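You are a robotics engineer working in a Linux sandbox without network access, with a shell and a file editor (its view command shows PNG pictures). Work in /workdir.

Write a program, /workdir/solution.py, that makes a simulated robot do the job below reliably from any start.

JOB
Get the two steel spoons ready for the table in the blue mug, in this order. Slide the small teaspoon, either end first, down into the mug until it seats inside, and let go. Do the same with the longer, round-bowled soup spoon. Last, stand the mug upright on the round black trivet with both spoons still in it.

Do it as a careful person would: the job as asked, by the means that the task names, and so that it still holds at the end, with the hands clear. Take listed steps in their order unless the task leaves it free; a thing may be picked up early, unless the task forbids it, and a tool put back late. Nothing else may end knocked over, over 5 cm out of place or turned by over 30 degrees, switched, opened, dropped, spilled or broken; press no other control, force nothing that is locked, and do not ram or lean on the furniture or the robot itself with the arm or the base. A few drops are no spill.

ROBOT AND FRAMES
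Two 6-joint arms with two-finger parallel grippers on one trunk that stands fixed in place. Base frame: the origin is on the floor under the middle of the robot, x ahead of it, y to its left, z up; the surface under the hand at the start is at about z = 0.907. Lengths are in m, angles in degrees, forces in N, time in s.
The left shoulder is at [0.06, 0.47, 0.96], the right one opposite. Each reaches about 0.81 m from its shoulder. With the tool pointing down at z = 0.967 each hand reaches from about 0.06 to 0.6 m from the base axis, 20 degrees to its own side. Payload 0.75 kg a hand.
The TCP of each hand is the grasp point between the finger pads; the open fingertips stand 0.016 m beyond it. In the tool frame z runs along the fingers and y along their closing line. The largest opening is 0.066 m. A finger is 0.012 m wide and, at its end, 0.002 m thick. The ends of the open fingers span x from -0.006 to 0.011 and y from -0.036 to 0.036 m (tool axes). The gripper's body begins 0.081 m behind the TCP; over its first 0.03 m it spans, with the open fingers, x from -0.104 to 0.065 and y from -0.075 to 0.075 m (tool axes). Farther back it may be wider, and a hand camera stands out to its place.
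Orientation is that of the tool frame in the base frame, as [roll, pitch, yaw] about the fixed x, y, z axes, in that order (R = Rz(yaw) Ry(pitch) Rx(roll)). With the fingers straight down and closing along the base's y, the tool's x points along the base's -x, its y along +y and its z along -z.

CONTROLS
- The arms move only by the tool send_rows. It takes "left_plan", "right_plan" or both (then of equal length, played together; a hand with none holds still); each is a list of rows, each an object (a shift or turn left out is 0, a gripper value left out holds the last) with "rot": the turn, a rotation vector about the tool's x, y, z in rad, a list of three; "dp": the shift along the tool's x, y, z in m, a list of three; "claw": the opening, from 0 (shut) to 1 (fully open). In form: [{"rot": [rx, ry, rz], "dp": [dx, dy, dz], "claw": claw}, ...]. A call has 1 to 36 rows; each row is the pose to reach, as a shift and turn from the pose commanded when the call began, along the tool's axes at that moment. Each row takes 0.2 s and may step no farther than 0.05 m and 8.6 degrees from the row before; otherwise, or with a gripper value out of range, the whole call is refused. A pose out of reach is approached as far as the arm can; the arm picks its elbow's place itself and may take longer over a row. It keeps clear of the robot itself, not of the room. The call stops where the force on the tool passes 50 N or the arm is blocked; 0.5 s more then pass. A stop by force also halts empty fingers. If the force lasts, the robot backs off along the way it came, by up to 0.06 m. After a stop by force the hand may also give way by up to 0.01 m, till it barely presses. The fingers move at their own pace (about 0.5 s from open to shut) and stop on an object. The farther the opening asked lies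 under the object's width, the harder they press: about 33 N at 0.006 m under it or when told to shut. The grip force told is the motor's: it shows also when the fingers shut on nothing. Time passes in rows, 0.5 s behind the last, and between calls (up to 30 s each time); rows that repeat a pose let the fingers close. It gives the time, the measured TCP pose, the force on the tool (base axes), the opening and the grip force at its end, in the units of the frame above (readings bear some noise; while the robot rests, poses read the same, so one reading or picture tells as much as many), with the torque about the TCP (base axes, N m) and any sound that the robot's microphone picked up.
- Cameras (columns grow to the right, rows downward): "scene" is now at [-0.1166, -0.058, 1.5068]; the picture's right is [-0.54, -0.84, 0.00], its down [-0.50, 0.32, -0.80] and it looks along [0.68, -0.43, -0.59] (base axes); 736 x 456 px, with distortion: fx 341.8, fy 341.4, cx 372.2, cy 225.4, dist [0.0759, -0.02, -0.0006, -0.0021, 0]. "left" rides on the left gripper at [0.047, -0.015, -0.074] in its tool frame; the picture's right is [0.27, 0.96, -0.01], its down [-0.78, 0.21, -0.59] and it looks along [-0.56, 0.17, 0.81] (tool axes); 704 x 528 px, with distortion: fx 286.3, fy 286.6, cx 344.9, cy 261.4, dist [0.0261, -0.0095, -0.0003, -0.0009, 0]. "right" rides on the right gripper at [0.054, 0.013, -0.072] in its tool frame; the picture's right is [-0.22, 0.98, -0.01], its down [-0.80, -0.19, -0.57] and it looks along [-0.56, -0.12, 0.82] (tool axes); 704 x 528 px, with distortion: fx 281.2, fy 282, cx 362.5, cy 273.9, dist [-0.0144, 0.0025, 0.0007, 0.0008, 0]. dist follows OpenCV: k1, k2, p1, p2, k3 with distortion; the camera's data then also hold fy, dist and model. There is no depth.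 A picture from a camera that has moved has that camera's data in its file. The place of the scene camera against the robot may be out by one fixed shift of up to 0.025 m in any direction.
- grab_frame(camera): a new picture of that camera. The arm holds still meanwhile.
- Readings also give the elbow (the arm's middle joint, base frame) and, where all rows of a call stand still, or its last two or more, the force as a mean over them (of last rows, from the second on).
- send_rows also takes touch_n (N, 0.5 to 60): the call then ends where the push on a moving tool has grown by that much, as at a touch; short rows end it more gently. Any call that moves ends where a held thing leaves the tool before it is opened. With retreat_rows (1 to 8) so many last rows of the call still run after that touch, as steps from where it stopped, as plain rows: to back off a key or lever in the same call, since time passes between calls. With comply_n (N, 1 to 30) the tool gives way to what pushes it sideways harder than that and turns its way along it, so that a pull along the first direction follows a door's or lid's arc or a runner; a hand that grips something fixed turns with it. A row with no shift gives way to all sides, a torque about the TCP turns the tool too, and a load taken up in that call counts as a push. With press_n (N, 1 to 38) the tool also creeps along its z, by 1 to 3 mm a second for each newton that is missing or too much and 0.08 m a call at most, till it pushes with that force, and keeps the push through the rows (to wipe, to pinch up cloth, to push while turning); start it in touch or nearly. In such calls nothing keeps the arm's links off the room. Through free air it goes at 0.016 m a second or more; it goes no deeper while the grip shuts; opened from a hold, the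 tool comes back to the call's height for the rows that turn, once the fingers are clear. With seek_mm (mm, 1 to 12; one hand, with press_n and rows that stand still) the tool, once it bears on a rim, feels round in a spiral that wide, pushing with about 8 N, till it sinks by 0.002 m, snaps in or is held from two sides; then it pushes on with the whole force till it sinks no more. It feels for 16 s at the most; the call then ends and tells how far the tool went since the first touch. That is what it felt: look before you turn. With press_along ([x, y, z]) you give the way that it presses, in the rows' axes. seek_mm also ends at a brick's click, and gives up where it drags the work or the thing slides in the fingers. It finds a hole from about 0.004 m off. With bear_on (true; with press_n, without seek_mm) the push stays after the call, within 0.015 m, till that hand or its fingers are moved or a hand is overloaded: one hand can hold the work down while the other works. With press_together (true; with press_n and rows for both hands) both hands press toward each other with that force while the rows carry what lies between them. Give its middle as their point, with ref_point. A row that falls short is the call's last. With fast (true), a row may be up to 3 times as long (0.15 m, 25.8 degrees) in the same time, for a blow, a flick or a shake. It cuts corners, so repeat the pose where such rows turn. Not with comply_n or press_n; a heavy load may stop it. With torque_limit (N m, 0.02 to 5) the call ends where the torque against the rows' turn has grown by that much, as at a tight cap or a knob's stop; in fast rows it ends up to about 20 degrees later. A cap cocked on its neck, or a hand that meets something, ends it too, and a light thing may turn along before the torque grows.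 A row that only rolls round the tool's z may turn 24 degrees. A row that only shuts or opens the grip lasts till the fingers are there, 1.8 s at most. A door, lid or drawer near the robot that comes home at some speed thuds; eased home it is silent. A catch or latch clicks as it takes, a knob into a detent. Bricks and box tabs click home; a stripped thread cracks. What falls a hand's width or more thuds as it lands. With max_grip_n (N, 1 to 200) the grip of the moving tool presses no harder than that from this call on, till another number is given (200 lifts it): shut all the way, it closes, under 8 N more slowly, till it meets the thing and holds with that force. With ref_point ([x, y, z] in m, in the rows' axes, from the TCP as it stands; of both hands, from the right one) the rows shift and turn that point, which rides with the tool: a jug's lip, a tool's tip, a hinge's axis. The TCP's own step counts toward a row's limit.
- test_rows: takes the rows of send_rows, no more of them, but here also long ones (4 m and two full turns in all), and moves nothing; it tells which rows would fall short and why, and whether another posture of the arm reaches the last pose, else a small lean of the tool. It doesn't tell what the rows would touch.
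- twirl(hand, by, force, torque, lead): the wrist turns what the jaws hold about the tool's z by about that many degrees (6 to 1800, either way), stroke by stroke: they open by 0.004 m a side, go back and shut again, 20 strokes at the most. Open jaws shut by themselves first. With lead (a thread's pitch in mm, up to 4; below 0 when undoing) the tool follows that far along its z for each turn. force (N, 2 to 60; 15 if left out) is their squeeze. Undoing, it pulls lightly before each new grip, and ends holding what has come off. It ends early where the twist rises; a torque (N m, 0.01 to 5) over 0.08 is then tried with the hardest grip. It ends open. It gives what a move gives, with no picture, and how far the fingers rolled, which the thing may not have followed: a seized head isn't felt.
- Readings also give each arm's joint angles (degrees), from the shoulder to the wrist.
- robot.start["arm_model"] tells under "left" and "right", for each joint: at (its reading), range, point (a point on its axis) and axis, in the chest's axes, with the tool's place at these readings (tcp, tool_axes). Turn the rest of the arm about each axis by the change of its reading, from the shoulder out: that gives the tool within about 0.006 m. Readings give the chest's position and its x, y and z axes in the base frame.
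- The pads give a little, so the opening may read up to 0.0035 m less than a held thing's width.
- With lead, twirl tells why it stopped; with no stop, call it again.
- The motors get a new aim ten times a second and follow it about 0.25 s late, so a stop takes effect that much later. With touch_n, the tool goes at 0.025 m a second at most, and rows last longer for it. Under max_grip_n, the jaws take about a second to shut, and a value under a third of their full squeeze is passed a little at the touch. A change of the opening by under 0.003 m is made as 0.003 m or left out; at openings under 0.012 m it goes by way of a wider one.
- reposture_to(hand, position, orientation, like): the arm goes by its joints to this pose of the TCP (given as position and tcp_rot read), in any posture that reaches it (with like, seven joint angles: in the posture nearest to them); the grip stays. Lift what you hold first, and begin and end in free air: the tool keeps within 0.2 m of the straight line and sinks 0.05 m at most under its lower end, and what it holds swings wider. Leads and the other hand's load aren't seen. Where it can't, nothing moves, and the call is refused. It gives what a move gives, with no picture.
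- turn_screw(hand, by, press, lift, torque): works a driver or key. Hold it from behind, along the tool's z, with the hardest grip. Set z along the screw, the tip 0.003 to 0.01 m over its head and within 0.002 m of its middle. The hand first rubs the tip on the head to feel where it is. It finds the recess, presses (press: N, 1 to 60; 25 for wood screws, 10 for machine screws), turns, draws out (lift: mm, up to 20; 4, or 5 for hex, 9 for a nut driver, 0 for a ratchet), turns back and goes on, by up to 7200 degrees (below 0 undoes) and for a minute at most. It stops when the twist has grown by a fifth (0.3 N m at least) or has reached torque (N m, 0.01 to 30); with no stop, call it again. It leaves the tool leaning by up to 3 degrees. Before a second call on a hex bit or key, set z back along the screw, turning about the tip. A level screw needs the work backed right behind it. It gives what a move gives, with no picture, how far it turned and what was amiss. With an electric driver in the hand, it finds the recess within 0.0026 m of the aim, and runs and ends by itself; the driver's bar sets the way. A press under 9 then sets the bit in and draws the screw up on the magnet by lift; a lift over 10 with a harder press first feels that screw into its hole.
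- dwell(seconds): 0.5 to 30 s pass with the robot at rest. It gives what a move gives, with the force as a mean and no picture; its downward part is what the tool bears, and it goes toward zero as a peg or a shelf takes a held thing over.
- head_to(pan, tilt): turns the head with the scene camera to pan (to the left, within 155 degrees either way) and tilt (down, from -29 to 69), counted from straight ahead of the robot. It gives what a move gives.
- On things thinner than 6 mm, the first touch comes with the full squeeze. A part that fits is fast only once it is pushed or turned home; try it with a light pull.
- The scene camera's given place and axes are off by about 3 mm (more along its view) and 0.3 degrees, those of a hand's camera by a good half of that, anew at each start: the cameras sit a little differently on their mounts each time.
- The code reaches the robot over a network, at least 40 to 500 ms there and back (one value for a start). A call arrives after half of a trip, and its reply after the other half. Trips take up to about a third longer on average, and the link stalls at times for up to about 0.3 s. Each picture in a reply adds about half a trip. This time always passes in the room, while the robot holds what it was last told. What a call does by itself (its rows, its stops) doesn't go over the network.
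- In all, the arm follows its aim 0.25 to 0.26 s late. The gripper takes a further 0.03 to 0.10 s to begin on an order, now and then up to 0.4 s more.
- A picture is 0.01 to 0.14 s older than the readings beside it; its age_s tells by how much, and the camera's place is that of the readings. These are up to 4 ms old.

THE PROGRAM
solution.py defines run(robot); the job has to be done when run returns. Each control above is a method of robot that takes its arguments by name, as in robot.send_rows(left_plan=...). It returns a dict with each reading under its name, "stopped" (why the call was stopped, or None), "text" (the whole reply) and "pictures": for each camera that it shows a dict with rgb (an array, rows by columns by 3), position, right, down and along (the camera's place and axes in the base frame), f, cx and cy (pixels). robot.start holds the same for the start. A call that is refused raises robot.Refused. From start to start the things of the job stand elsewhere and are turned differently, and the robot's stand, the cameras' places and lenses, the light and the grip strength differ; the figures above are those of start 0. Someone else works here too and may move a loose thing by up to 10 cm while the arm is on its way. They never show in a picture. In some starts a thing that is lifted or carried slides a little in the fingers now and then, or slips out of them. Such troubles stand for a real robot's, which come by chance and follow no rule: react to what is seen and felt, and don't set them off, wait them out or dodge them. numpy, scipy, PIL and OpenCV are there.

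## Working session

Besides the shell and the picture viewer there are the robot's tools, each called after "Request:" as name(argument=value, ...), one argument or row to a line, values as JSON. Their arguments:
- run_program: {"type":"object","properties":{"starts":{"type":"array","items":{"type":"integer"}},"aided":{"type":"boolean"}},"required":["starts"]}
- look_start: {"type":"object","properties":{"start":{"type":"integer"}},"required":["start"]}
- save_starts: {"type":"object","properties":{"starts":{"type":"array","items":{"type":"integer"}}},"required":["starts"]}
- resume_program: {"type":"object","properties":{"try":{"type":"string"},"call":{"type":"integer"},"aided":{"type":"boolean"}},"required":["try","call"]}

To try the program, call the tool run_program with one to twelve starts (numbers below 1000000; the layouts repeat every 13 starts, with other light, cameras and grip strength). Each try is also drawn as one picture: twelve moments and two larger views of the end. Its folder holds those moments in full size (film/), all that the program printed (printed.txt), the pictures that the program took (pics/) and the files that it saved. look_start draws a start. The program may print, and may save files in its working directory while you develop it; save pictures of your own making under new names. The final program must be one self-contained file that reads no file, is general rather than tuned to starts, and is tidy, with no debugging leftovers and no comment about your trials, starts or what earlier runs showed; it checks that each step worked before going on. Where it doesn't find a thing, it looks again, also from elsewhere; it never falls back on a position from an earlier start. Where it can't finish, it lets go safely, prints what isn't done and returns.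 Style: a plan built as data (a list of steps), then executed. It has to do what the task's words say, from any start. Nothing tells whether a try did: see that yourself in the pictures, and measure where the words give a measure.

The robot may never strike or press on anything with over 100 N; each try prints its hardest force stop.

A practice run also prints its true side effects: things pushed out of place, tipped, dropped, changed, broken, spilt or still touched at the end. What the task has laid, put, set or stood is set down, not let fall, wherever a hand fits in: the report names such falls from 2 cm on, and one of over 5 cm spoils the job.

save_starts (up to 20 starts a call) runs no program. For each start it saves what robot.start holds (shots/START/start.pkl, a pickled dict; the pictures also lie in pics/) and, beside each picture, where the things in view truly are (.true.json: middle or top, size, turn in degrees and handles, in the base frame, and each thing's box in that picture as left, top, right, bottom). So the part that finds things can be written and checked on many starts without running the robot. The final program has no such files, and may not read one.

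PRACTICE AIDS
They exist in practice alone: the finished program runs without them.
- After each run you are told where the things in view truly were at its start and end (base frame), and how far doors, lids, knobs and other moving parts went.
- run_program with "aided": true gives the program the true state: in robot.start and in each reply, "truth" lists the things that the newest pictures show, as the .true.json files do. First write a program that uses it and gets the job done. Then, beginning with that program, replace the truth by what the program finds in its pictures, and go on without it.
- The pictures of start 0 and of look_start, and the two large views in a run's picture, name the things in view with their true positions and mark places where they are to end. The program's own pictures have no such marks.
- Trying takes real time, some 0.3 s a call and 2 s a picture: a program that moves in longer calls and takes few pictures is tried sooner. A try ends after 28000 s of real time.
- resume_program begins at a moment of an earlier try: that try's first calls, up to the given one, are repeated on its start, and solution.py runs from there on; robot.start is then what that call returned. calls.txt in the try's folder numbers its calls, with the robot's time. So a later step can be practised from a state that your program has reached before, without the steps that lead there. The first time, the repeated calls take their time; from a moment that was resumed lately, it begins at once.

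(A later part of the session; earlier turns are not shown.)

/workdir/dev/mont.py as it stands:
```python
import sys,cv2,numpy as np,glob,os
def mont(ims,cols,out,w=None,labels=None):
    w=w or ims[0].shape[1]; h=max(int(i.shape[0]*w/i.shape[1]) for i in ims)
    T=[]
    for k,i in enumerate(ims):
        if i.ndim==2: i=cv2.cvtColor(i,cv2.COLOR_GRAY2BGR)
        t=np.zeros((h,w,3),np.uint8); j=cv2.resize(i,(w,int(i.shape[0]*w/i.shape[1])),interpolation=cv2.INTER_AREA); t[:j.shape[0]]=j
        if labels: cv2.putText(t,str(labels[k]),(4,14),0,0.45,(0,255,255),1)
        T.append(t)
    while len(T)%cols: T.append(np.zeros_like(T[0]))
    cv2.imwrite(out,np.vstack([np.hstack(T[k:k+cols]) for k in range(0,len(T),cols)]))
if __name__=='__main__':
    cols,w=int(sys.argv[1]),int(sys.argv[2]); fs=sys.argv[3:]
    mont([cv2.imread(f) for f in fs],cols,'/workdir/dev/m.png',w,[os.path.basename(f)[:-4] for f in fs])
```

```bash
cd /workdir; cat src/00_head.py src/10_kin.py src/20_arm.py src/30_view.py
```

```text
"""Put the teaspoon, then the soup spoon, into the blue mug and stand the mug on the trivet.

Lengths are in metres and angles in radians; places are in the base frame unless a name says otherwise.
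"""
from dataclasses import dataclass, field, replace
from itertools import combinations, product

import cv2
import numpy as np
from scipy import ndimage
from scipy.optimize import least_squares, minimize
from scipy.spatial.transform import Rotation

DEG = np.pi / 180
UP = np.array([0.0, 0.0, 1.0])


class Trouble(Exception):
    """A step did not work; the message says what was seen or felt."""


# ---------------------------------------------------------------------------------------------- geometry

SIDE = {"left": 1.0, "right": -1.0}
UPPER_ARM, ELBOW_SET = np.hypot(0.06, 0.3), np.arctan2(0.06, 0.3)
FOREARM, HAND, FINGERTIP = 0.3, 0.2, 0.016
FULL_OPENING = 0.066
JOINT_MIN = np.array([-100, -95, 24, -165, 10, -170]) * DEG
JOINT_MAX = np.array([100, 67, 160, 165, 123, 170]) * DEG


def turn(axis, angle):
    """Rotation matrices about the x, y or z axis, for one angle or an array of them."""
    angle = np.asarray(angle, float)
    k = "xyz".index(axis)
    i, j = (k + 1) % 3, (k + 2) % 3
    matrix = np.zeros(angle.shape + (3, 3))
    matrix[..., k, k] = 1
    matrix[..., i, i] = matrix[..., j, j] = np.cos(angle)
    matrix[..., j, i] = np.sin(angle)
    matrix[..., i, j] = -np.sin(angle)
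    return matrix


def inverse(rot):
    return np.swapaxes(rot, -1, -2)


def rotated(rot, vector):
    return (rot @ np.asarray(vector, float)[..., None])[..., 0]


def carried(place, rot, points):
    """Where points given in a pose's own axes are, for one pose or an array of them."""
    return place[..., None, :] + points @ inverse(rot)


def length(vector):
    return np.linalg.norm(vector, axis=-1)


def unit(vector):
    return vector / np.maximum(length(vector), 1e-9)[..., None]


def heading(angle):
    """The level unit vector at this angle from the x axis."""
    return np.stack([np.cos(angle), np.sin(angle), np.zeros(np.shape(angle))], axis=-1)


def bearing(vector):
    return np.arctan2(vector[..., 1], vector[..., 0])


def wrapped(angle):
    return (angle + np.pi) % (2 * np.pi) - np.pi


def angle_between(rot_a, rot_b):
    return np.arccos(np.clip(((rot_a * rot_b).sum(axis=(-1, -2)) - 1) / 2, -1, 1))


def at_height(point, z):
    return np.array([point[0], point[1], z])


def every_mix(*choices):
    """All combinations of the choices, as one flat array for each."""
    return [grid.ravel() for grid in np.meshgrid(*choices, indexing="ij")]


def tool_axes(azimuth, tilt, roll=0.0):
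    """The tool pointing `tilt` away from straight down, toward `azimuth`, rolled about its own z."""
    return turn("z", azimuth) @ turn("y", np.pi - tilt) @ turn("z", roll)


def shoulder(hand):
    return np.array([0.06, 0.47 * SIDE[hand], 0.96])


def nearer_hand(point):
    return min(SIDE, key=lambda hand: length(shoulder(hand) - point))


def elbow(hand, joints):
    return shoulder(hand) + UPPER_ARM * (turn("z", joints[..., 0]) @ turn("y", joints[..., 1] + ELBOW_SET))[..., 2]


def forward(hand, joints):
    """TCP place and tool axes for six joint angles."""
    forearm = turn("z", joints[..., 0]) @ turn("y", joints[..., 1] + joints[..., 2])
    rot = forearm @ turn("z", joints[..., 3]) @ turn("y", joints[..., 4]) @ turn("z", joints[..., 5])
    return elbow(hand, joints) + FOREARM * forearm[..., 2] + HAND * rot[..., 2], rot


def backward(hand, place, rot):
    """Joint angles for a pose, elbow up and wrist bent down. Out of reach, the elbow comes out straight."""
    wrist = place - HAND * rot[..., 2] - shoulder(hand)
    span = np.clip(length(wrist), 0.05, UPPER_ARM + FOREARM - 1e-6)
    lean = np.arctan2(length(wrist[..., :2]), wrist[..., 2])
    upper = lean - np.arccos((UPPER_ARM**2 + span**2 - FOREARM**2) / (2 * UPPER_ARM * span)) - ELBOW_SET
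    lower = lean + np.arccos((FOREARM**2 + span**2 - UPPER_ARM**2) / (2 * FOREARM * span))
    rest = inverse(turn("z", bearing(wrist)) @ turn("y", lower)) @ rot
    return np.stack([bearing(wrist), upper, lower - upper, bearing(rest[..., 2]),
                     np.arccos(np.clip(rest[..., 2, 2], -1, 1)), np.arctan2(rest[..., 2, 1], -rest[..., 2, 0])], axis=-1)


# ---------------------------------------------------------------------------------------------- moving an arm

class Link:
    """The robot together with its newest readings."""

    def __init__(self, robot):
        self.robot = robot
        self.readings = dict(robot.start)

    def call(self, control, **arguments):
        try:
            reply = getattr(self.robot, control)(**arguments)
        except self.robot.Refused as refusal:
            raise Trouble(f"{control} was refused: {refusal}") from refusal
        self.readings.update(reply)
        return reply


class Arm:
    """One arm, moved by true poses: the readings are corrected by the joints' offsets.

    `load` is the thing in the fingers and the grip on it, if they hold one. `lag` is how far friction keeps the
    shoulder under its command: it sinks with no lag, and rises with one that grows with the reach.
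    """

    RISING_LAG_PER_METRE = 4.6 * DEG

    def __init__(self, link, hand):
        self.link, self.hand = link, hand
        self.offsets = np.zeros(6)
        self.commanded_rot = self.read_pose()[1]
        self.load = None
        self.lag = 0.0

    def read_pose(self):
        readings = self.link.readings
        rot = Rotation.from_euler("xyz", readings[self.hand + "_tcp_rot"], degrees=True).as_matrix()
        return np.array(readings[self.hand + "_position"], float), rot

    @property
    def joints(self):
        return backward(self.hand, *self.read_pose()) + self.offsets

    @property
    def pose(self):
        return forward(self.hand, self.joints)

    @property
    def opening(self):
        return self.link.readings[self.hand + "_grip_width"]

    @property
    def upward_force(self):
        return self.link.readings[self.hand + "_contact_force"][2]

    def send(self, rows):
        stopped = self.link.call("send_rows", **{self.hand + "_plan": rows})["stopped"]
        self.commanded_rot = self.commanded_rot @ Rotation.from_rotvec(rows[-1].get("rot", np.zeros(3))).as_matrix()
        if stopped or angle_between(self.commanded_rot, self.read_pose()[1]) > 12 * DEG:
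            self.commanded_rot = self.read_pose()[1]
        if stopped:
            self.lag = 0.0
            if "left the tool" in stopped:
                self.load = None
            raise Trouble(stopped)

    def rising_lag(self, joints):
        place, rot = forward(self.hand, joints)
        return self.RISING_LAG_PER_METRE * length((place - HAND * rot[:, 2] - shoulder(self.hand))[:2])

    def follow(self, path, speed=0.15):
        """Follow a dense path of joint angles, easing in and out, and making up for the arm's sag and lag."""
        places, rots = forward(self.hand, path)
        effort = np.maximum(length(np.diff(places, axis=0)) / (0.2 * speed),
                            angle_between(rots[:-1], rots[1:]) / min(7 * DEG, speed))
        effort = np.r_[0, np.cumsum(effort + 1e-9)]
        count = int(np.ceil(1.5 * effort[-1]))
        share = np.arange(count + 1) / count
        stations = np.stack([np.interp(effort[-1] * share**2 * (3 - 2 * share), effort, joint) for joint in path.T], axis=-1)
        lags = [self.lag]
        for sinking, joints in zip(np.diff(stations[:, 1]), stations[1:]):
            change = np.clip(-2 * sinking, -0.7 * DEG, 0.7 * DEG)
            lags.append(np.clip(lags[-1] + change, 0, max(lags[-1], self.rising_lag(joints))))
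        stations[:, 1] -= lags
        places, rots = forward(self.hand, stations - self.offsets)
        sag = self.commanded_rot @ rots[0].T
        for part in np.array_split(np.arange(1, count + 1), int(np.ceil(count / 36))):
            axes = self.commanded_rot
            shifts = (places[part] - places[part[0] - 1]) @ axes
            turns = Rotation.from_matrix(axes.T @ sag @ rots[part]).as_rotvec()
            self.send([{"dp": dp.tolist(), "rot": rv.tolist()} for dp, rv in zip(shifts, turns)])
        self.lag = np.clip(self.joints[1] - stations[-1, 1], 0, self.rising_lag(self.joints))

    def slide(self, place, rot=None, speed=0.08):
        """Go to a pose along a straight line."""
        here, axes = self.pose
        swing = Rotation.from_matrix(np.eye(3) if rot is None else rot @ axes.T).as_rotvec()
        share = np.linspace(0, 1, 21)[:, None]
        rots = Rotation.from_rotvec(share * swing).as_matrix() @ axes
        self.follow(backward(self.hand, here + share * (place - here), rots), speed)

    def settle(self, place, rot, within=0.002, speed=0.08, tries=5):
        """Go to a pose and correct what the soft joints leave over."""
        for _ in range(tries):
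            here, axes = self.pose
            if length(here - place) < within and angle_between(axes, rot) < within / 0.15:
                return
            self.slide(place, rot, speed)

    def creep(self, place, rot=None, step=0.012):
        """Go along a straight line in short steps, each of which corrects the one before."""
        start, axes = self.pose
        for share in np.linspace(0, 1, int(np.ceil(length(place - start) / step)) + 1)[1:]:
            station = start + share * (place - start)
            self.slide(station, axes if rot is None else rot)
            if length(self.pose[0] - station) > 0.02 + step:
                raise Trouble("something holds the hand back")

    def sink(self, place, rot, below, above, step=0.003, patience=3):
        """Go down in short steps till something holds the hand up, which is awaited from `above` to `below` a place.

        Higher up, a short halt is put down to the joints' friction.
        """
        push = 0.0
        while (height := self.pose[0][2]) > place[2] - below:
            self.slide(at_height((place + self.pose[0]) / 2, height - step), rot)
            push = np.clip(push + step - 3 * (height - self.pose[0][2]), 0, push + step)
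            enough = (patience - 0.7 + 5 * (height > place[2] + above)) * step
            if push > enough or (push > step / 2 and self.upward_force > 13):
                return

    def ease_off(self, force):
        """Lessen the push on what the hand rests on, till the force reads this little or the hand begins to rise."""
        rest = self.pose[0]
        for _ in range(12):
            height = self.pose[0][2]
            if self.upward_force <= force or height > rest[2] + 0.0003:
                return
            rest[2] = min(rest[2], height)
            self.slide(at_height(rest, height + np.clip((self.upward_force - force) / 3000, 0.0015, 0.003)))

    def set_jaws(self, opening):
        self.send([{"claw": float(min(opening / FULL_OPENING, 1.0))}] * 3)

    def let_go(self, opening):
        self.load = None
        self.set_jaws(opening)


# ---------------------------------------------------------------------------------------------- pictures

class View:
    """A picture with its camera's lens, place and axes, and a mask of what the robot's fingers leave free."""

    def __init__(self, picture):
        self.rgb = np.asarray(picture["rgb"])
        self.place = np.array(picture["position"], float)
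        self.axes = np.column_stack([picture["right"], picture["down"], picture["along"]])
        self.focal = np.array([picture["f"], picture.get("fy", picture["f"])], float)
        self.middle = np.array([picture["cx"], picture["cy"]], float)
        self.distortion = np.array(picture.get("dist", np.zeros(5)), float)
        self.free = np.ones(self.rgb.shape[:2], np.uint8)

    @property
    def grey(self):
        return self.rgb.mean(axis=2, dtype=np.float32)

    def pixels(self, points):
        """Where points show in the picture; those behind the camera land far outside it."""
        local = (points - self.place) @ self.axes
        x, y = np.moveaxis(np.clip(local[..., :2] / np.maximum(local[..., 2:], 1e-6), -20, 20), -1, 0)
        k1, k2, p1, p2, k3 = self.distortion
        square = np.minimum(x * x + y * y, 3.5)
        radial = 1 + square * (k1 + square * (k2 + square * k3)) + 2 * (p1 * y + p2 * x)
        return np.stack([x * radial + p2 * square, y * radial + p1 * square], axis=-1) * self.focal + self.middle

    def local_rays(self, pixels):
        """Unit rays through pixels, in the camera's own axes."""
        lens = np.array([[self.focal[0], 0, self.middle[0]], [0, self.focal[1], self.middle[1]], [0, 0, 1]])
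        flat = cv2.undistortPoints(np.array(pixels, float).reshape(-1, 1, 2), lens, self.distortion)[:, 0]
        return unit(np.column_stack([flat, np.ones(len(flat))]))

    def on_level(self, pixels, z):
        """The points at height z that show at these pixels."""
        rays = self.local_rays(pixels) @ self.axes.T
        return self.place + rays * ((z - self.place[2]) / np.minimum(rays[:, 2:], -1e-3))

    def at(self, image, points):
        """The values of an image of this view where the points show."""
        return sampled(image, self.pixels(points))

    def sees(self, points):
        return self.at(self.free, points) > 0.99

    def pixel_size(self, point):
        return length(point - self.place) / self.focal[0]


def sampled(image, pixels):
    """Interpolated values of an image at an array of pixels; zero outside it."""
    flat = pixels.reshape(-1, 2).astype(np.float32)
    rows = np.resize(flat, (len(flat) // 1024 + 1, 1024, 2))
    values = cv2.remap(np.asarray(image, np.float32), rows, None, cv2.INTER_LINEAR)
    return values.reshape((-1,) + image.shape[2:])[:len(flat)].reshape(pixels.shape[:-1] + image.shape[2:])


def blurred(image, sigma):
    return cv2.GaussianBlur(image.astype(np.float32), (0, 0), sigma)


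def disc(radius):
    size = 2 * int(round(radius)) + 1
    return cv2.getStructuringElement(cv2.MORPH_ELLIPSE, (size, size))


def level_grid(low, high, cell, z):
    """Points of a level grid between two corners, indexed by x, then y."""
    x, y = np.meshgrid(np.arange(low[0], high[0], cell), np.arange(low[1], high[1], cell), indexing="ij")
    return np.stack([x, y, np.full(x.shape, z)], axis=-1)


class HandCamera:
    """The camera on an arm's gripper."""

    FINGER_HULL = np.array([[0.008, -0.001, 0.018], [-0.007, -0.001, 0.018], [0.008, 0.004, 0.018], [0.026, -0.001, -0.045],
                            [-0.03, -0.001, -0.066], [0.028, 0.03, -0.045], [0.028, 0.12, -0.045], [-0.03, 0.12, -0.066]])

    def __init__(self, arm):
        self.arm = arm
        view = View(arm.link.robot.start["pictures"][arm.hand])
        place, rot = arm.read_pose()
        self.mount_place, self.mount_axes = (view.place - place) @ rot, rot.T @ view.axes

    def pose(self, joints):
        place, rot = forward(self.arm.hand, joints)
        return place + rot @ self.mount_place, rot @ self.mount_axes

    def look(self):
        return self.view_of(self.arm.link.call("grab_frame", camera=self.arm.hand)["pictures"][self.arm.hand])

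    def view_of(self, picture):
        view = View(picture)
        rot = view.axes @ self.mount_axes.T
        place = view.place - rot @ self.mount_place
        view.read_joints = backward(self.arm.hand, place, rot)
        for side in (-1, 1):
            hull = (self.FINGER_HULL + [0, self.arm.opening / 2, 0]) * [1, side, 1]
            cv2.fillConvexPoly(view.free, cv2.convexHull(view.pixels(place + hull @ rot.T).astype(np.int32)), 0)
        view.place, view.axes = self.pose(view.read_joints + self.arm.offsets)
        return view

    def calibrate(self, views):
        """Find the joints' offsets with which the rays to features seen in two views meet, and correct the views."""
        first, second, rays_first, rays_second = shared_features(views)
        if len(set(zip(first, second))) < len(views):
            raise Trouble(f"the {self.arm.hand} camera's pictures have too little in common to calibrate the arm")
        read = np.array([view.read_joints for view in views])
        read_places = forward(self.arm.hand, read)[0]
        usual_offsets = np.array([1.0, 1.0, 1.0, 3.0, 2.0, 4.0]) * DEG
        usual_play = np.r_[[0.0015] * 3, [0.2 * DEG] * 3]

        def poses(unknowns):
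            places, axes = self.pose(read + unknowns[:6] * usual_offsets)
            play = unknowns[6:].reshape(-1, 6) * usual_play
            return places + play[:, :3], Rotation.from_rotvec(play[:, 3:]).as_matrix() @ axes

        def misfit(unknowns, noise):
            places, axes = poses(unknowns)
            base = unit(places[second] - places[first])
            ray_a, ray_b = rotated(axes[first], rays_first), rotated(axes[second], rays_second)
            across_a, across_b = np.cross(base, ray_a), np.cross(base, ray_b)
            gap = (across_a * ray_b).sum(axis=1) / np.hypot(length(across_a), length(across_b)) / noise
            tcp_error = forward(self.arm.hand, read + unknowns[:6] * usual_offsets)[0] - read_places
            return np.r_[tempered(gap), unknowns, tcp_error.mean(axis=0) / 0.003]

        unknowns = np.zeros(6 + 6 * len(views))
        for noise in (0.03, 0.01, 0.003):
            unknowns = least_squares(misfit, unknowns, args=(noise,), max_nfev=12).x
        self.arm.offsets = unknowns[:6] * usual_offsets
        for view, place, axes in zip(views, *poses(unknowns)):
            view.place, view.axes = place, axes


def tempered(misfit):
    """Misfits scaled so that least squares gives little weight to those well over one."""
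    return np.sign(misfit) * np.sqrt(np.log1p(misfit**2))


def shared_features(views):
    """Features matched between pairs of views: both views' numbers and both local rays of each."""
    sift, matcher = cv2.SIFT_create(1200, contrastThreshold=0.02, enable_precise_upscale=True), cv2.BFMatcher()
    found = []
    for view in views:
        evened = (255 * (view.grey / 255)**0.7).astype(np.uint8)
        spots, marks = sift.detectAndCompute(evened, cv2.erode(view.free, disc(6)))
        found.append((view.local_rays([spot.pt for spot in spots]), np.sqrt(marks)) if len(spots) > 10 else None)
    rows = [np.zeros((0, 8))]
    for i, j in combinations([k for k, features in enumerate(found) if features], 2):
        pairs = [(best.queryIdx, best.trainIdx) for best, other in matcher.knnMatch(found[i][1], found[j][1], k=2)
                 if best.distance < 0.78 * other.distance]
        if len(pairs) < 12:
            continue
        ray_a, ray_b = found[i][0][[a for a, _ in pairs]], found[j][0][[b for _, b in pairs]]
        _, agree = cv2.findEssentialMat(ray_a[:, :2] / ray_a[:, 2:], ray_b[:, :2] / ray_b[:, 2:], np.eye(3),
                                        cv2.RANSAC, 0.999, 0.005)
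        if agree is not None and agree.sum() >= 12:
            rows.append(np.column_stack([np.full(len(pairs), i), np.full(len(pairs), j), ray_a, ray_b])[agree[:, 0] > 0])
    rows = np.vstack(rows)
    return rows[:, 0].astype(int), rows[:, 1].astype(int), rows[:, 2:5], rows[:, 5:]
```

```bash
cd /workdir; cat src/40_mug.py src/45_counter.py src/70_job.py src/90_run.py dev/rec.py
```

```text
# ---------------------------------------------------------------------------------------------- finding the mug

WORK_LOW, WORK_HIGH = np.array([0.18, -0.72]), np.array([0.92, 0.72])


@dataclass
class Mug:
    foot: np.ndarray
    radius: float = 0.039
    height: float = 0.096
    handle: float = None

    WALL = 0.006
    FLOOR = 0.007

    @property
    def mouth(self):
        return self.foot + self.height * UP


def blueness(view):
    """From 0 to 1: how much each pixel looks like blue glaze."""
    red, _, blue = cv2.split(blurred(view.rgb, 0.8))
    return np.clip(((blue - red) / (blue + red + 15) - 0.12) / 0.3, 0, 1)


def seen_mean(values, seen, unseen=0.0):
    """The mean along the last axis of what is seen; it goes toward `unseen` where hardly anything is."""
    prior = 0.05 * values.shape[-1]
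    return ((values * seen).sum(axis=-1) + prior * unseen) / (seen.sum(axis=-1) + prior)


def find_mug(view, like, low=WORK_LOW, high=WORK_HIGH):
    """The mug between two corners, as a blue wall under a pale mouth; `like` gives its size and level."""
    feet = level_grid(low, high, 0.008, like.foot[2]).reshape(-1, 1, 3)
    facing = bearing(view.place - feet)
    angles, levels = every_mix(np.linspace(-1, 1, 7), np.linspace(0.15, 0.88, 5))
    wall = feet + like.radius * heading(facing + angles) + (like.height * levels)[:, None] * UP
    mouth = feet + like.height * UP + 0.7 * like.radius * heading(np.arange(10) * np.pi / 5)
    angles, levels = every_mix([-np.pi / 2, np.pi / 2], np.linspace(0.1, 0.9, 5))
    beside = feet + 1.3 * like.radius * heading(facing + angles) + (like.height * levels)[:, None] * UP
    blue = blueness(view)
    in_wall, in_mouth, in_beside = (seen_mean(view.at(blue, part), view.sees(part), unseen)
                                    for part, unseen in ((wall, 0), (mouth, 0.3), (beside, 0.3)))
    score = in_wall - in_mouth - 0.5 * in_beside
    if score.max() < 0.4:
        return None
    return replace(like, foot=feet[score.argmax(), 0])


def mug_outline(mug, view):
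    """Points on the rim, the flanks and the foot as the view shows them, with the outline's direction at each."""
    to_camera = view.place - mug.foot
    facing, half = bearing(to_camera), np.arccos(min(mug.radius / length(to_camera[:2]), 1))
    round_rim = np.arange(40) * np.pi / 20
    flanks, levels = every_mix([-1, 1], np.linspace(0.15, 0.85, 8))
    round_foot = facing + half * np.linspace(-0.75, 0.75, 12)
    points = np.vstack([mug.mouth - 0.001 * UP + (mug.radius - 0.0005) * heading(round_rim),
                        mug.foot + mug.radius * heading(facing + flanks * half) + (mug.height * levels)[:, None] * UP,
                        mug.foot + 0.004 * UP + (mug.radius - 0.001) * heading(round_foot)])
    along = np.vstack([heading(round_rim + np.pi / 2), flanks[:, None] * UP, heading(round_foot + np.pi / 2)])
    return points, along, np.arange(len(points)) < len(round_rim)


def mug_edges(mug, view, reach):
    """The picture's edge nearest to each outline point: its pixel, its normal and whether there is one."""
    points, along, on_rim = mug_outline(mug, view)
    pixels = view.pixels(points)
    normals = unit(view.pixels(points + 0.001 * along) - pixels)[:, ::-1] * [-1, 1]
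    span = max(reach / view.pixel_size(mug.mouth), 2.5)
    steps = np.arange(-span, span + 0.1, 0.25)
    across = pixels[:, None] + steps[:, None] * normals[:, None]
    colours = sampled(view.rgb, across)
    profile = np.where(on_rim[:, None], colours[..., 0], colours[..., 2] - colours[..., 0])
    drop = -4 * ndimage.gaussian_filter1d(profile, 3, axis=1, order=1, mode="nearest")
    best = (drop * (1 - 0.4 * (steps / span)**2)).argmax(axis=1)
    rows = np.arange(len(points))
    return across[rows, best], normals, (drop[rows, best] > 2.5) & (sampled(view.free, across).min(axis=1) > 0.99)


def fit_mug(views, mug, level_doubt=0.0001, size_doubt=0.0001, within=0.002):
    """The mug whose outline best matches the views, or None if too little of it does."""
    first = np.r_[mug.foot, mug.radius, mug.height]
    doubt = np.array([0.03, 0.03, level_doubt, size_doubt / 2, size_doubt])

    def shaped(unknowns):
        values = first + unknowns * doubt
        return replace(mug, foot=values[:3], radius=values[3], height=values[4])

    def gaps(unknowns, edges):
        return np.concatenate([((view.pixels(mug_outline(shaped(unknowns), view)[0]) - pixels) * normals).sum(axis=1)[found]
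                               * min(view.pixel_size(mug.mouth), 0.0015)
                               for view, (pixels, normals, found) in zip(views, edges)])

    unknowns = np.zeros(5)
    for reach in (0.016, 0.01, 0.006, 0.004):
        edges = [mug_edges(shaped(unknowns), view, reach) for view in views]
        unknowns = least_squares(lambda x: np.r_[tempered(gaps(x, edges) / (reach / 3)), 0.7 * x], unknowns, max_nfev=8).x
    matching = abs(gaps(unknowns, edges)) < within
    return shaped(unknowns) if matching.sum() >= 24 and matching.mean() > 0.55 else None


def sighted_mug(view, known, reach, **doubts):
    """The mug as one view shows it within `reach` of where it was known to be, or None."""
    rough = find_mug(view, known, known.foot[:2] - reach, known.foot[:2] + reach)
    return rough and fit_mug([view], rough, **doubts)


def measure_mug(views, rough):
    """The mug's place, level and size as many views show it together, or None if they hardly do."""
    sightings = [(view, sighted_mug(view, rough, 0.06, size_doubt=0.008)) for view in views]
    feet = [seen.foot for _, seen in sightings if seen]
    if len(feet) < 4:
        return None
    mug = replace(rough, foot=np.median(feet, axis=0))
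    agreeing = [view for view, seen in sightings if seen and length(seen.foot - mug.foot) < 0.03]
    return fit_mug(agreeing, mug, 0.012, 0.008, 0.004) if len(agreeing) >= 4 else None


def beside_mug(view, mug):
    """The mask of what the view shows apart from the mug's body."""
    body = mug_outline(replace(mug, radius=mug.radius + 0.004), view)[0]
    return cv2.fillConvexPoly(view.free.copy(), cv2.convexHull(view.pixels(body).astype(np.int32)), 0)


def find_handle(view, mug):
    """How well each of 72 directions of the mug's handle explains the blue beside the mug's body."""
    arc = np.linspace(-1.1, 1.1, 11)
    points = (mug.foot + heading(np.arange(72) * 5 * DEG)[:, None] * (mug.radius * (1 + 0.83 * np.cos(arc)))[:, None]
              + (mug.height * (0.55 + 0.33 * np.sin(arc)))[:, None] * UP)
    red, _, blue = cv2.split(blurred(view.rgb, 0.8))
    tint = view.at((blue - red) / (blue + red + 15), points)
    shown = view.at(beside_mug(view, mug), points) > 0.99
    if not shown.any():
        return np.zeros(72)
    return (np.clip((tint - np.median(tint[shown]) - 0.1) / 0.1, -1, 1) * shown).sum(axis=1)


def find_new_handle(before, after, rise):
    """How clearly, and toward which bearing, a spoon's handle has come to stand out of the mug by `rise`.

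    `before` and `after` pair each of the same cameras' views with the mug as it shows there.
    """
    leans, sways, slants = every_mix(np.arange(90) * 4 * DEG, np.arange(-45, 46, 9) * DEG, np.arange(14, 42, 3) * DEG)
    shafts = np.linspace(rise - 0.045, rise, 16)[:, None] * (UP + np.tan(slants)[:, None] * heading(leans + sways))[:, None]

    def streaks(view, mug, aside=0.0):
        pixels = view.pixels(mug.mouth + (mug.radius - Mug.WALL) * heading(leans)[:, None] + shafts)
        across = unit(pixels[:, -1:] - pixels[:, :1])[..., ::-1] * [-1, 1] / view.pixel_size(mug.mouth)
        light = blurred(np.log(view.grey + 8), 0.8)
        left, middle, right = (sampled(light, pixels + (aside + side) * across) for side in (-0.008, 0, 0.008))
        return np.clip((abs(2 * middle - left - right) - abs(left - right)) / 0.3, 0, 1)

    gains = [(streaks(*new) - np.max([streaks(*old, aside) for aside in (-0.002, 0, 0.002)], axis=0)).mean(axis=1)
             for old, new in zip(before, after) if old[1] and new[1]]
    gain = np.mean(gains or [0 * leans], axis=0)
    return gain.max(), wrapped(leans[gain.argmax()])


# ---------------------------------------------------------------------------------------------- the counter

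def bare_counter(view, level):
    """The mask of pixels that show the bare counter top: wide, even patches of the work area's usual colour."""
    light = np.log(blurred(view.rgb, 1.2) + 12)
    middle = level_grid((0.36, -0.3), (0.62, 0.3), 0.01, level)
    middle = middle[view.sees(middle)]
    if len(middle) < 50:
        return np.zeros_like(view.free)
    shade = light - np.median(view.at(light, middle), axis=0)
    grey = shade.mean(axis=2)
    slope = np.hypot(*np.gradient(grey))
    busy = (abs(grey) > 0.6) | (np.ptp(shade, axis=2) > 0.25) | (slope > 0.022 + 2 * np.median(view.at(slope, middle)))
    busy = cv2.morphologyEx(busy.astype(np.uint8), cv2.MORPH_CLOSE, disc(3))
    specks = ndimage.label(busy)[0]
    patches = ndimage.label(((busy == 0) | (np.bincount(specks.ravel())[specks] < 60)) & (view.free > 0))[0]
    column, row = view.pixels(middle).astype(int).T
    common = np.nonzero(np.bincount(patches[row, column]) > 0.04 * len(middle))[0]
    return np.isin(patches, common[common > 0]).astype(np.float32)


class Counter:
    """The counter's level and front edge, and the room that the other things on it take up."""

    LOW, HIGH, CELL, TALLEST = np.array([0.1, -1.0]), np.array([1.05, 1.0]), 0.01, 0.32

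    def __init__(self, views, level, movable):
        """Carve the room above the counter wherever the views see bare counter through it.

        `movable` lists the places and radii of the job's own things, which are left out.
        """
        self.level = level
        ground = level_grid(self.LOW, self.HIGH, self.CELL, level)
        rises = np.arange(0, 0.5, self.CELL)
        room = ground[:, :, None] + (rises[rises < self.TALLEST, None] + 0.005) * UP
        bare, seen = 0, 0
        for view in views:
            pixels = view.pixels(room)
            bare, seen = bare + sampled(bare_counter(view, level), pixels), seen + sampled(view.free, pixels)
        empty = bare > np.maximum(0.25 * seen, 0.5)
        facing = abs(ground[0, :, 1]) < 0.4
        self.front = np.median(ground[empty[:, facing, 0].argmax(axis=0), 0, 0])
        heights = np.cumprod(~empty, axis=2).sum(axis=2) * self.CELL
        heights[(heights < 0.035) | (ground[..., 0] < self.front + 0.025)] = 0
        for place, radius in movable:
            heights[length((ground - place)[..., :2]) < radius] = 0
        self.distances = (ndimage.distance_transform_edt(rises >= heights[..., None]) - 0.5) * self.CELL

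    def clutter_gap(self, points):
        cells = (points - np.r_[self.LOW, self.level]) / self.CELL
        return ndimage.map_coordinates(self.distances, np.moveaxis(cells, -1, 0), order=1, mode="nearest")


# ---------------------------------------------------------------------------------------------- keeping track of things

ROUGH_LEVEL = 0.907

# Poses to look from: the arm's swing, the wrist's reach and height, and the tool's turn aside and roll, in degrees.
LOOKOUTS = [(-35, 0.22, 0.47, 20, 0), (-35, 0.28, 0.45, 0, 70), (0, 0.12, 0.5, -25, 20), (35, 0.2, 0.48, 0, 70),
            (35, 0.28, 0.45, -20, 0), (30, 0.2, 0.47, 0, -70), (0, 0.3, 0.46, 25, -10), (-25, 0.18, 0.48, 0, -70)]


class Observer:
    """The robot as it looks at the scene.

    `sightings` holds each camera's view from its resting pose, and the mug as it shows there.
    """

    def __init__(self, robot):
        self.link = Link(robot)
        self.arms = {hand: Arm(self.link, hand) for hand in SIDE}
        self.cameras = {hand: HandCamera(arm) for hand, arm in self.arms.items()}
        self.head_shift = np.zeros(3)
        self.scene = None
        self.sightings = {}

    def look(self, camera):
        if camera in SIDE:
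            return self.cameras[camera].look()
        view = View(self.link.call("grab_frame", camera=camera)["pictures"][camera])
        view.place += self.head_shift
        return view

    def rest_joints(self, hand):
        """Out of the way, with the camera on the mug."""
        target = self.scene.mug.mouth if self.scene else np.array([0.5, 0.0, ROUGH_LEVEL])
        return looking(hand, -15 * DEG * SIDE[hand], 0.15, 0.47, target)

    def swing_to(self, hand, joints):
        """Go straight to these joint angles, high over the counter."""
        self.arms[hand].follow(np.linspace(self.arms[hand].joints, joints, 40), 0.2)
        self.link.call("dwell", seconds=0.5)

    def face_mug(self):
        """Turn the head till the mug shows, and then toward the mug."""
        for pan in (0, -30, 30):
            self.link.call("head_to", pan=pan, tilt=42)
            view = self.look("scene")
            mug = find_mug(view, Mug(ROUGH_LEVEL * UP))
            if mug:
                self.link.call("head_to", pan=float(bearing(mug.foot - view.place - [0, 0.05, 0]) / DEG), tilt=42)
                return mug
        raise Trouble("the blue mug is not to be seen")

    def look_around(self, hand, target):
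        """Views of the counter from many poses of one arm, which is calibrated by them."""
        views, mirror = [], -SIDE[hand] * DEG
        ahead = bearing(target - shoulder(hand))
        poses = [looking(hand, ahead + swing * mirror, reach, height, target, aside * mirror, roll * mirror)
                 for swing, reach, height, aside, roll in LOOKOUTS]
        for joints in poses + [self.rest_joints(hand)]:
            self.swing_to(hand, joints)
            views.append(self.look(hand))
        self.cameras[hand].calibrate(views)
        return views

    def survey(self):
        """Look from many sides, and find the counter and everything on it."""
        for hand in SIDE:
            self.swing_to(hand, self.rest_joints(hand))
        mug = self.face_mug()
        target = np.array([0.68, mug.foot[1] - 0.1, ROUGH_LEVEL + 0.02])
        views = [view for hand in SIDE for view in self.look_around(hand, target)]
        head = self.look("scene")
        mug = measure_mug(views, find_mug(head, mug) or mug)
        by_head = mug and sighted_mug(head, mug, 0.06)
        if not by_head:
            raise Trouble("the cameras do not agree about the mug")
        self.head_shift += mug.foot - by_head.foot
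        head.place += mug.foot - by_head.foot
        level = mug.foot[2]
        trivets = list(filter(None, (find_trivet(view, level) for view in views[1::2] + [head])))
        if not trivets:
            raise Trouble("the trivet is not to be seen")
        trivet = Trivet(np.median([seen.top for seen in trivets], axis=0), np.median([seen.radius for seen in trivets]))
        standing = self.scene.standing if self.scene else {}
        spoons = find_spoons(views, level, standing)
        movable = [(mug.foot, 0.1), (trivet.top, trivet.radius + 0.025)]
        movable += [(spoon.middle, spoon.length / 2 + 0.02) for spoon in spoons.values()]
        self.scene = Scene(level, mug, trivet, Counter(views + [head], level, movable), {}, standing)
        keep('survey', self)  #DEV
        for hand in SIDE:
            self.swing_to(hand, self.rest_joints(hand))
        self.observe(spoons.values())

    def observe(self, also_seen=()):
        """With both arms at rest, see where everything is now."""
        scene, self.sightings = self.scene, {}
        views = {camera: self.look(camera) for camera in ("scene", "right", "left")}
        self.trivet_has_moved(views.values())
        mug = scene.mug
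        for reach in (0.45, 0.05):
            sightings = {camera: (view, sighted_mug(view, mug, reach)) for camera, view in views.items()}
            clear = [(view, seen) for view, seen in sightings.values() if seen]
            if not clear:
                return
            mug = replace(mug, foot=scene.resting(clear[0][1].foot))
        mug.handle = 5 * DEG * np.argmax(sum(find_handle(view, seen) for view, seen in clear))
        scene.mug, self.sightings = mug, sightings
        scene.lying = find_spoons(views.values(), scene.level, scene.standing, also_seen)
        note('observe', scene.mug, scene.trivet.top, scene.lying.values())  #DEV
        keep('observe', self, {c: s[1] for c, s in self.sightings.items()})  #DEV

    def trivet_has_moved(self, views):
        """Follow the trivet by the first of the views that shows it."""
        scene, known = self.scene, self.scene.trivet.top
        seen = next(filter(None, (find_trivet(view, scene.level, known[:2] - 0.12, known[:2] + 0.12) for view in views)), None)
        if not seen or length(seen.top - known) < 0.018:
            return False
        scene.trivet.top = seen.top
        note('trivet moved', seen, known)  #DEV
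        return True

    def still_views(self, busy_hand):
        """New views from the cameras that have stood still since they observed the mug."""
        return {camera: self.look(camera) for camera, (_, mug) in self.sightings.items() if mug and camera != busy_hand}

    def mug_has_moved(self, still_views):
        shifts = []
        for camera, view in still_views.items():
            before = self.sightings[camera][1]
            if seen := sighted_mug(view, before, 0.13):
                shifts.append(seen.foot - before.foot)
        note('watch', shifts)  #DEV
        shift = min(shifts, key=length, default=np.zeros(3))
        if length(shift) < 0.004:
            return False
        for mug in [self.scene.mug] + [seen for _, seen in self.sightings.values() if seen]:
            mug.foot = mug.foot + shift
        return True

    def spoon_has_slipped(self, hand, still_views):
        """See how the spoon that is held over the mug sits in the fingers."""
        arm, watching = self.arms[hand], []
        (spoon, grip), (place, rot) = arm.load, arm.pose
        for camera, view in still_views.items():
            before, mug = self.sightings[camera]
            watching.append((view, new_gleam(before, view, mug), place + mug.foot - self.scene.mug.foot))
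        slipped = watching and slipped_grip(spoon, grip, rot, watching)
        arm.load = spoon, slipped or grip
        return bool(slipped)

    def mug_from_close_by(self, hand):
        known = self.scene.mug
        like = replace(known, foot=self.scene.resting(known.foot))
        seen = sighted_mug(self.look(hand), like, 0.13, level_doubt=0.005) or sighted_mug(self.look("scene"), like, 0.13)
        note('follow', seen)  #DEV
        if seen:
            self.scene.mug = seen
        if not seen or length(seen.foot - known.foot) > 0.03:
            raise Trouble("the mug is no longer where it was")
        return seen

    def spoon_from_close_by(self, hand, spoon):
        seen = refit_spoon(self.look(hand), spoon)
        note('refit', seen)  #DEV
        if seen.likeness < 0.24:
            raise Trouble(f"the {spoon.kind.name} is no longer where it was")
        self.scene.lying[spoon.kind] = seen
        return seen

    def knows_all(self):
        return bool(self.sightings) and all(kind in self.scene.lying or kind in self.scene.standing for kind in SPOONS)

    def mug_is_handy(self):
        """Whether the mug stands well for the hands that fetch the spoons and serve the trivet, or as well as can be."""
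        scene = self.scene

        def hinders(spoon):
            in_the_way = scene.mug_gap(spoon.middle) < 0.09 and choose_fetching_grip(scene, spoon)[0] > 6
            return in_the_way or insertion_cost(scene, spoon, nearer_hand(spoon.middle)) > 6

        for_trivet = self.mug_is_on_trivet() or length((scene.mug.foot - shoulder(nearer_hand(scene.trivet.top)))[:2]) < 0.69
        for_spoons = all(not hinders(spoon) or self.spoon_is_handy(kind) for kind, spoon in scene.lying.items())
        return (for_trivet and for_spoons) or length(handy_places(scene)[0] - scene.mug.foot).min() < 0.015

    def spoon_is_handy(self, kind):
        return self.spoon_is_in_mug(kind) or choose_spoon_grip(self.scene, self.scene.lying[kind])[0] < 5.5

    def spoon_is_in_mug(self, kind):
        return bool(self.sightings) and kind in self.scene.standing and kind not in self.scene.lying

    def mug_is_on_trivet(self):
        return bool(self.sightings) and length(self.scene.mug.foot - self.scene.trivet.top) < 0.032


# ---------------------------------------------------------------------------------------------- the plan

@dataclass
class Step:
    """A goal with its check, the action that reaches it and the tries left. Some steps only ease the ones after them."""
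    goal: str
    is_done: callable
    action: callable
    about: tuple = ()
    tries: int = 6
    needed: bool = True


def build_plan():
    plan = [Step("find the mug, the trivet and both spoons", Worker.knows_all, Worker.survey),
            Step("bring the mug within easy reach", Worker.mug_is_handy, Worker.bring_mug_near, needed=False)]
    for kind in SPOONS:
        plan += [Step(f"lay the {kind.name} ready to hand", Worker.spoon_is_handy, Worker.bring_spoon_near, (kind,), needed=False),
                 Step(f"seat the {kind.name} in the mug", Worker.spoon_is_in_mug, Worker.put_in_mug, (kind,), tries=8)]
    return plan + [Step("stand the mug on the trivet", Worker.mug_is_on_trivet, Worker.stand_mug_on_trivet)]


def execute(plan, worker):
    """Keep trying the first step that is not done, till all are or a needed one has no tries left."""
    while True:
        step = next((step for step in plan if (step.needed or step.tries) and not step.is_done(worker, *step.about)), None)
        if not step or not step.tries:
            return
        step.tries -= 1
        note('STEP', step.goal)  #DEV
        try:
            step.action(worker, *step.about)
        except Trouble as trouble:
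            print(f"While trying to {step.goal}: {trouble}")
            note('TROUBLE', trouble)  #DEV
            worker.recover()


def run(robot):
    plan, worker = build_plan(), Worker(robot)
    try:
        execute(plan, worker)
    except Trouble as trouble:
        print(f"Stopping: {trouble}")
    undone = [step.goal for step in plan if step.needed and not step.is_done(worker, *step.about)]
    print("Not done: " + "; ".join(undone) if undone else "Both spoons are in the mug, and the mug stands on the trivet.")


# ---- development recorder
import pickle as _pk, traceback as _tb, time as _time
_real_run = run
class _Rec:
    def __init__(s, robot):
        s._r = robot; s.start = robot.start; s.Refused = robot.Refused; s.log = []; s.truth = {}
        s._note('start', {}, robot.start)
    def _note(s, name, kw, r):
        d = {k: v for k, v in r.items() if k not in ('pictures', 'text')}
        d['pictures'] = {c: {k: v for k, v in p.items() if k != 'rgb'} for c, p in r.get('pictures', {}).items()}
        d['tail'] = r.get('text', '').split('head pan')[-1][22:]
        for t in r.get('truth') or []: s.truth[t['name']] = t
        if 'truth' in d: d['truth'] = [t for t in d['truth'] if t['name'] in ('mug', 'trivet', 'teaspoon', 'soup spoon')]
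        where = '/'.join(f.name for f in _tb.extract_stack() if f.filename == _real_run.__code__.co_filename and f.name not in ('run', 'call', 'f', '_note', 'send'))
        s.log.append((name, kw, d, where))
    def __getattr__(s, name):
        def f(**kw):
            r = getattr(s._r, name)(**kw); s._note(name, kw, r); return r
        return f
_REC = None
_NOTES = []
def note(*a):
    import re
    t = ' '.join(str(x) for x in a)
    t = re.sub(r"SpoonKind\(name='(\w+)[^)]*\)", r'\1', t); t = re.sub(r'np\.(float64|int64|float32)|array|dict_values', '', t); t = re.sub(r'(\.\d{3})\d+', r'\1', t)
    _NOTES.append((len(_REC.log), (t,)))
_KEPT = []
def _plain(o):
    import dataclasses, copy
    if dataclasses.is_dataclass(o): return {'_c': type(o).__name__, **{f.name: _plain(getattr(o, f.name)) for f in dataclasses.fields(o) if f.name != 'counter'}}
    if isinstance(o, dict): return {'_d': [(_plain(k), _plain(v)) for k, v in o.items()]}
    if isinstance(o, tuple): return ()
    return copy.deepcopy(o)
def keep(tag, job, *more):
    _KEPT.append(dict(n=len(_REC.log) - 1, tag=tag, scene=_plain(job.scene), offsets={h: a.offsets.copy() for h, a in job.arms.items()}, shift=job.head_shift.copy(), more=[_plain(m) for m in more]))
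def run(robot):
    global _REC
    np.set_printoptions(precision=4, suppress=True, linewidth=200)
    _REC = _Rec(robot)
    try:
        _real_run(_REC)
    finally:
        _pk.dump(_REC.log, open('log.pkl', 'wb'))
        _pk.dump(_KEPT, open('kept.pkl', 'wb'))
        with open('notes.txt', 'w') as f:
            for n, a in _NOTES: print(n - 1, *a, file=f)
```

```bash
cd /workdir/dev; cat lib.py; cat mc.py; cat st.py; python3 st.py 021 | cut -c1-220 | head -60
```

```text
import sys,glob,pickle,os,json,types
sys.path.insert(0,'/workdir/dev')
import numpy as np, cv2
from mont import mont
np.set_printoptions(precision=3,suppress=True,linewidth=200)
def load_src():
    m=types.ModuleType('sol'); sys.modules['sol']=m
    src=''.join(open(f).read() for f in sorted(glob.glob('/workdir/src/*.py')))
    open('/tmp/sol_all.py','w').write(src)
    exec(compile(src,'/tmp/sol_all.py','exec'),m.__dict__); return m
S=load_src()
def load(run):
    """log entries (name,kw,reply,where,readings); pictures get 'file'"""
    L=pickle.load(open(run+'/log.pkl','rb')); files={c:sorted(glob.glob(f'{run}/pics/*_{c}.png'),key=lambda f:int(os.path.basename(f).split('_')[0])) for c in('left','right','scene')}
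    out=[]; rd={}
    for name,kw,r,where in L:
        for c,p in r['pictures'].items(): p['file']=files[c].pop(0) if files[c] else None
        rd={**rd,**r}; out.append((name,kw,r,where,rd))
    return out
def pic(p): return {**p,'rgb':cv2.imread(p['file'])[...,::-1].copy()}
class FakeLink:
    def __init__(s,rd): s.readings=rd
def truth0(st):
    T={t['name']:t for t in json.load(open(f'/workdir/shots/{st%13}/pics/000_scene.true.json'))['things']}
    return T
def mugc(t):
    y=np.radians(t['yaw']); L,W,H=t['size']; c=np.array(t['centre'])-np.array([np.cos(y),np.sin(y),0])*(L-W)/2; c[2]=t['foot_top_z'][0]; return c
def startno(run): return int(run.rstrip('/').split('start')[-1].split('_')[0])
def unplain(o):
    if isinstance(o,dict) and '_c' in o: return getattr(S,o['_c'])(**({'counter':None} if o['_c']=='Scene' else {}),**{k:unplain(v) for k,v in o.items() if k!='_c' and k in getattr(S,o['_c']).__dataclass_fields__}) if o['_c']!='SpoonKind' else {'teaspoon':S.TEASPOON,'soup spoon':S.SOUP_SPOON}[o['name']]
    if isinstance(o,dict) and '_d' in o: return {unplain(k):unplain(v) for k,v in o['_d']}
    return o
class Run:
    def __init__(s,run):
        s.dir=run if run.startswith('/') else '/workdir/runs/'+run; s.name=os.path.basename(s.dir); s.L=load(s.dir)
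        try: s.K=pickle.load(open(s.dir+'/kept.pkl','rb'))
        except Exception: s.K=[]
        for k in s.K: k['scene']=unplain(k['scene']); k['more']=[unplain(m) for m in k['more']]
        s.link=FakeLink(s.L[0][4]); s.link.robot=types.SimpleNamespace(start={'pictures':{c:pic(p) for c,p in s.L[0][2]['pictures'].items()}})
        s.arms={h:S.Arm(s.link,h) for h in S.SIDE}; s.cams={h:S.HandCamera(a) for h,a in s.arms.items()}
        if s.K:
            for h,a in s.arms.items(): a.offsets=s.K[0]['offsets'][h]
    def at(s,n): s.link.readings=s.L[n][4]; return s
    def truth(s,n,name,fresh=False):
        for m in range(n%len(s.L),-1,-1):
            for t in s.L[m][2].get('truth') or []:
                if t['name']==name: return t
            if fresh: return None
    def cam(s,n): return next(iter(s.L[n][2]['pictures']),None)
    def view(s,n):
        s.at(n); c=s.cam(n); p=pic(s.L[n][2]['pictures'][c])
        if c!='scene': return s.cams[c].view_of(p)
        v=S.View(p)
        if s.K: v.place+=s.K[0]['shift']
        return v
    def tags(s,tag): return [k for k in s.K if k['tag']==tag]
    def after(s,n):
        out=[]
        while n+1<len(s.L) and s.L[n+1][0]=='grab_frame': n+=1; out.append(n)
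        return out
def runs(*pats): return [Run(r) for p in pats for r in sorted(glob.glob('/workdir/runs/'+p+('' if 'start' in p else '_*')),key=startno) if os.path.exists(r+'/log.pkl')]
def bgr(v): return (255*(v.rgb[...,::-1]/255)**0.75).astype(np.uint8).copy()
def crop(v,c,half,size=200,im=None,pts=()):
    u=v.pixels(np.array(c,float)); r=half/v.pixel_size(np.array(c,float)); k=2*r/size
    o=cv2.warpAffine(bgr(v) if im is None else im,np.array([[k,0,u[0]-r],[0,k,u[1]-r]]),(size,size),flags=cv2.WARP_INVERSE_MAP|cv2.INTER_CUBIC)
    for P,col in pts:
        for q in (v.pixels(np.array(P).reshape(-1,3))-(u-r))/k: cv2.circle(o,(int(round(q[0])),int(round(q[1]))),1,col,-1)
    return o
from lib import *
# mug carries: opening, depth of fingertips under the rim, tilt, clearance
for R in runs(*sys.argv[1:]):
    line=''; lvl=R.truth(0,'mug')['foot_top_z'][0]
    for n,(nm,kw,r,w,rd) in enumerate(R.L):
        if nm!='send_rows': continue
        h='left' if 'left_plan' in kw else 'right'
        t=R.truth(n,'mug',True)
        if ('move_mug' in w or 'set_mug_down' in w) and 0.0<=rd[h+'_grip_width']<0.014 and t and 'sink' not in w and 'ease' not in w:
            p,rot=R.at(n).arms[h].pose
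            if not line: line=f"{R.name[1:3]}.{R.name[9:]} {n} t{np.degrees(np.arccos(-rot[2,2])):.0f} F{rd[h+'_grip_force']:.0f}:"; d0=p[2]-t['centre'][2]; line+=f" dep{(t['centre'][2]+t['size'][2]/2-(p+0.016*rot[:,2])[2])*1000:.0f}"
            line+=f" {rd[h+'_grip_width']*1000:.1f}/{(p[2]-t['centre'][2]-d0)*1000:.0f}/{t['tilt']}/{(t['foot_top_z'][0]-lvl)*1000:.0f}"
        elif line: print(line); line=''
from lib import *
# seating: hand height over the planned seat, force, spoon's lowest point over the counter, its tilt, mug shift
for R in runs(*sys.argv[1:]):
    for k in R.tags('seated'):
        sp,g,lean,sl=k['more']; h=g.hand; (hi,ov,se),rot=g.at_mug(sp,k['scene'].mug,lean,sl); a=[o['n'] for o in R.tags('over') if o['n']<k['n']][-1]
        m0=mugc(R.truth(a,'mug')); out=f"{R.name[1:3]}.{R.name[9:]} {sp.kind.name[:3]} t{np.degrees(g.tilt):.0f} s{np.degrees(sl):.0f}:"; ns=[n for n in range(a+1,k['n']+2) if R.L[n][0]=='send_rows']; first=next(n for n in ns if 'sink' in R.L[n][3])
        for n in ns:
            w=R.L[n][3]
            if n<first-1 or ('ease' in w and n<k['n']): continue
            t=R.truth(n,sp.kind.name); p=R.at(n).arms[h].pose[0]; c=np.array(t['centre'])
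            if n==first-1: c0=c[2]-p[2]
            ms=S.length(mugc(R.truth(n,'mug'))-m0)*1000
            out+=f" {'e' if 'ease' in w else 'J' if 'let_go' in w else ''}{(p[2]-se[2])*1000:.0f}({R.L[n][4][h+'_contact_force'][2]:.0f},{(c[2]-p[2]-c0)*1000:.0f},{t['tilt']}"+(f",M{ms:.0f})" if ms>3 else ")")
        print(out)
21.9 tea t30 s15: 16(4,0,76) 15(4,-1,76) 11(1,-0,75) 10(6,-1,76) 6(6,-0,76) 2(6,-0,75) 1(11,0,75) 0(6,0,73) 0(8,0,73) -8(4,2,62,M4) e-9(1,3,61,M7) J-9(-2,-1,54,M7)
21.9 sou t-10 s22: 5(5,0,69) -2(5,-0,69) -5(8,0,69) -5(12,1,70) -5(13,1,70) e-7(1,1,68) J-7(0,-17,53)
21.26 tea t30 s22: 13(6,0,71) 9(7,-0,71) 5(7,-0,72) 2(8,1,72) 1(9,0,71) -4(9,2,64,M3) -9(8,3,58,M3) e-10(0,5,57,M6) J-10(2,5,57,M6)
21.26 sou t20 s22: 13(7,0,69) 10(5,-0,69) 6(7,-0,69) 3(7,-1,69) 1(7,0,69) -0(8,0,68) -4(8,1,65,M7) -5(9,2,64,M9) -5(13,2,64,M9) e-5(-1,1,64,M9) J-4(1,-4,56,M8)
21.36 tea t20 s15: 11(6,0,102) 8(5,-0,101) 4(6,-0,101) 3(2,0,101) 3(8,0,101) 3(8,0,102) 3(8,0,102) e3(-1,1,102) J3(-3,-6,120)
21.36 sou t10 s22: 17(4,0,71) 16(3,-0,71) 15(2,-1,71) 11(0,-1,71) 11(3,-1,71) 9(7,-0,71) 6(6,-1,71) 3(5,-1,70) -1(7,-1,70) -4(4,0,68) -6(6,-0,68) e-6(4,-0,68) J-6(-2,-9,55)
21.38 tea t30 s15: 17(5,0,77) 13(0,1,77) 10(6,-0,77) 8(6,-0,77) 5(6,0,77) 3(8,1,77) 2(12,1,76) 2(13,1,76) e2(-0,1,75) J-5(-4,5,68)
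21.38 sou t10 s8: 11(6,0,82) 6(2,-1,81) 3(5,-1,82) -1(5,-1,82) -6(5,-0,82) -6(8,-0,82) -6(6,-0,81) -6(8,0,81) e-6(1,-1,80) J-7(2,-11,61)
21.39 tea t20 s22: 10(6,0,68) 6(5,-0,68) 1(5,1,68) -2(6,0,68) -4(8,0,67) -9(6,3,61,M5) e-10(-3,3,60,M5) J-10(1,1,58,M4)
21.39 sou t20 s22: 14(8,0,61) 13(10,1,60) 10(9,1,56,M10) 5(5,4,50,M18) 3(9,4,47,M21) -1(9,6,44,M25) -4(8,7,40,M30) -6(8,8,38,M31) e-6(-0,7,38,M32) J-7(4,5,41,M31)
21.40 tea t30 s22: 15(5,0,69) 13(4,-0,70) 12(5,0,69) 9(1,0,69) 8(7,-0,69) 5(7,1,69) 2(7,-0,69) 0(6,0,69) -2(10,1,67) -5(8,2,62) -9(8,3,58) e-9(0,4,58) J-12(-4,6,57)
21.40 sou t0 s15: 18(4,0,76) 14(3,0,75) 12(5,-1,75) 8(4,-0,75) 5(3,-1,75) 1(4,-0,75) -0(6,1,74) -2(5,1,72,M4) -3(7,1,72,M5) -9(5,3,65,M16) e-12(-2,4,62,M22) J-11(1,-2,57,M22)
```

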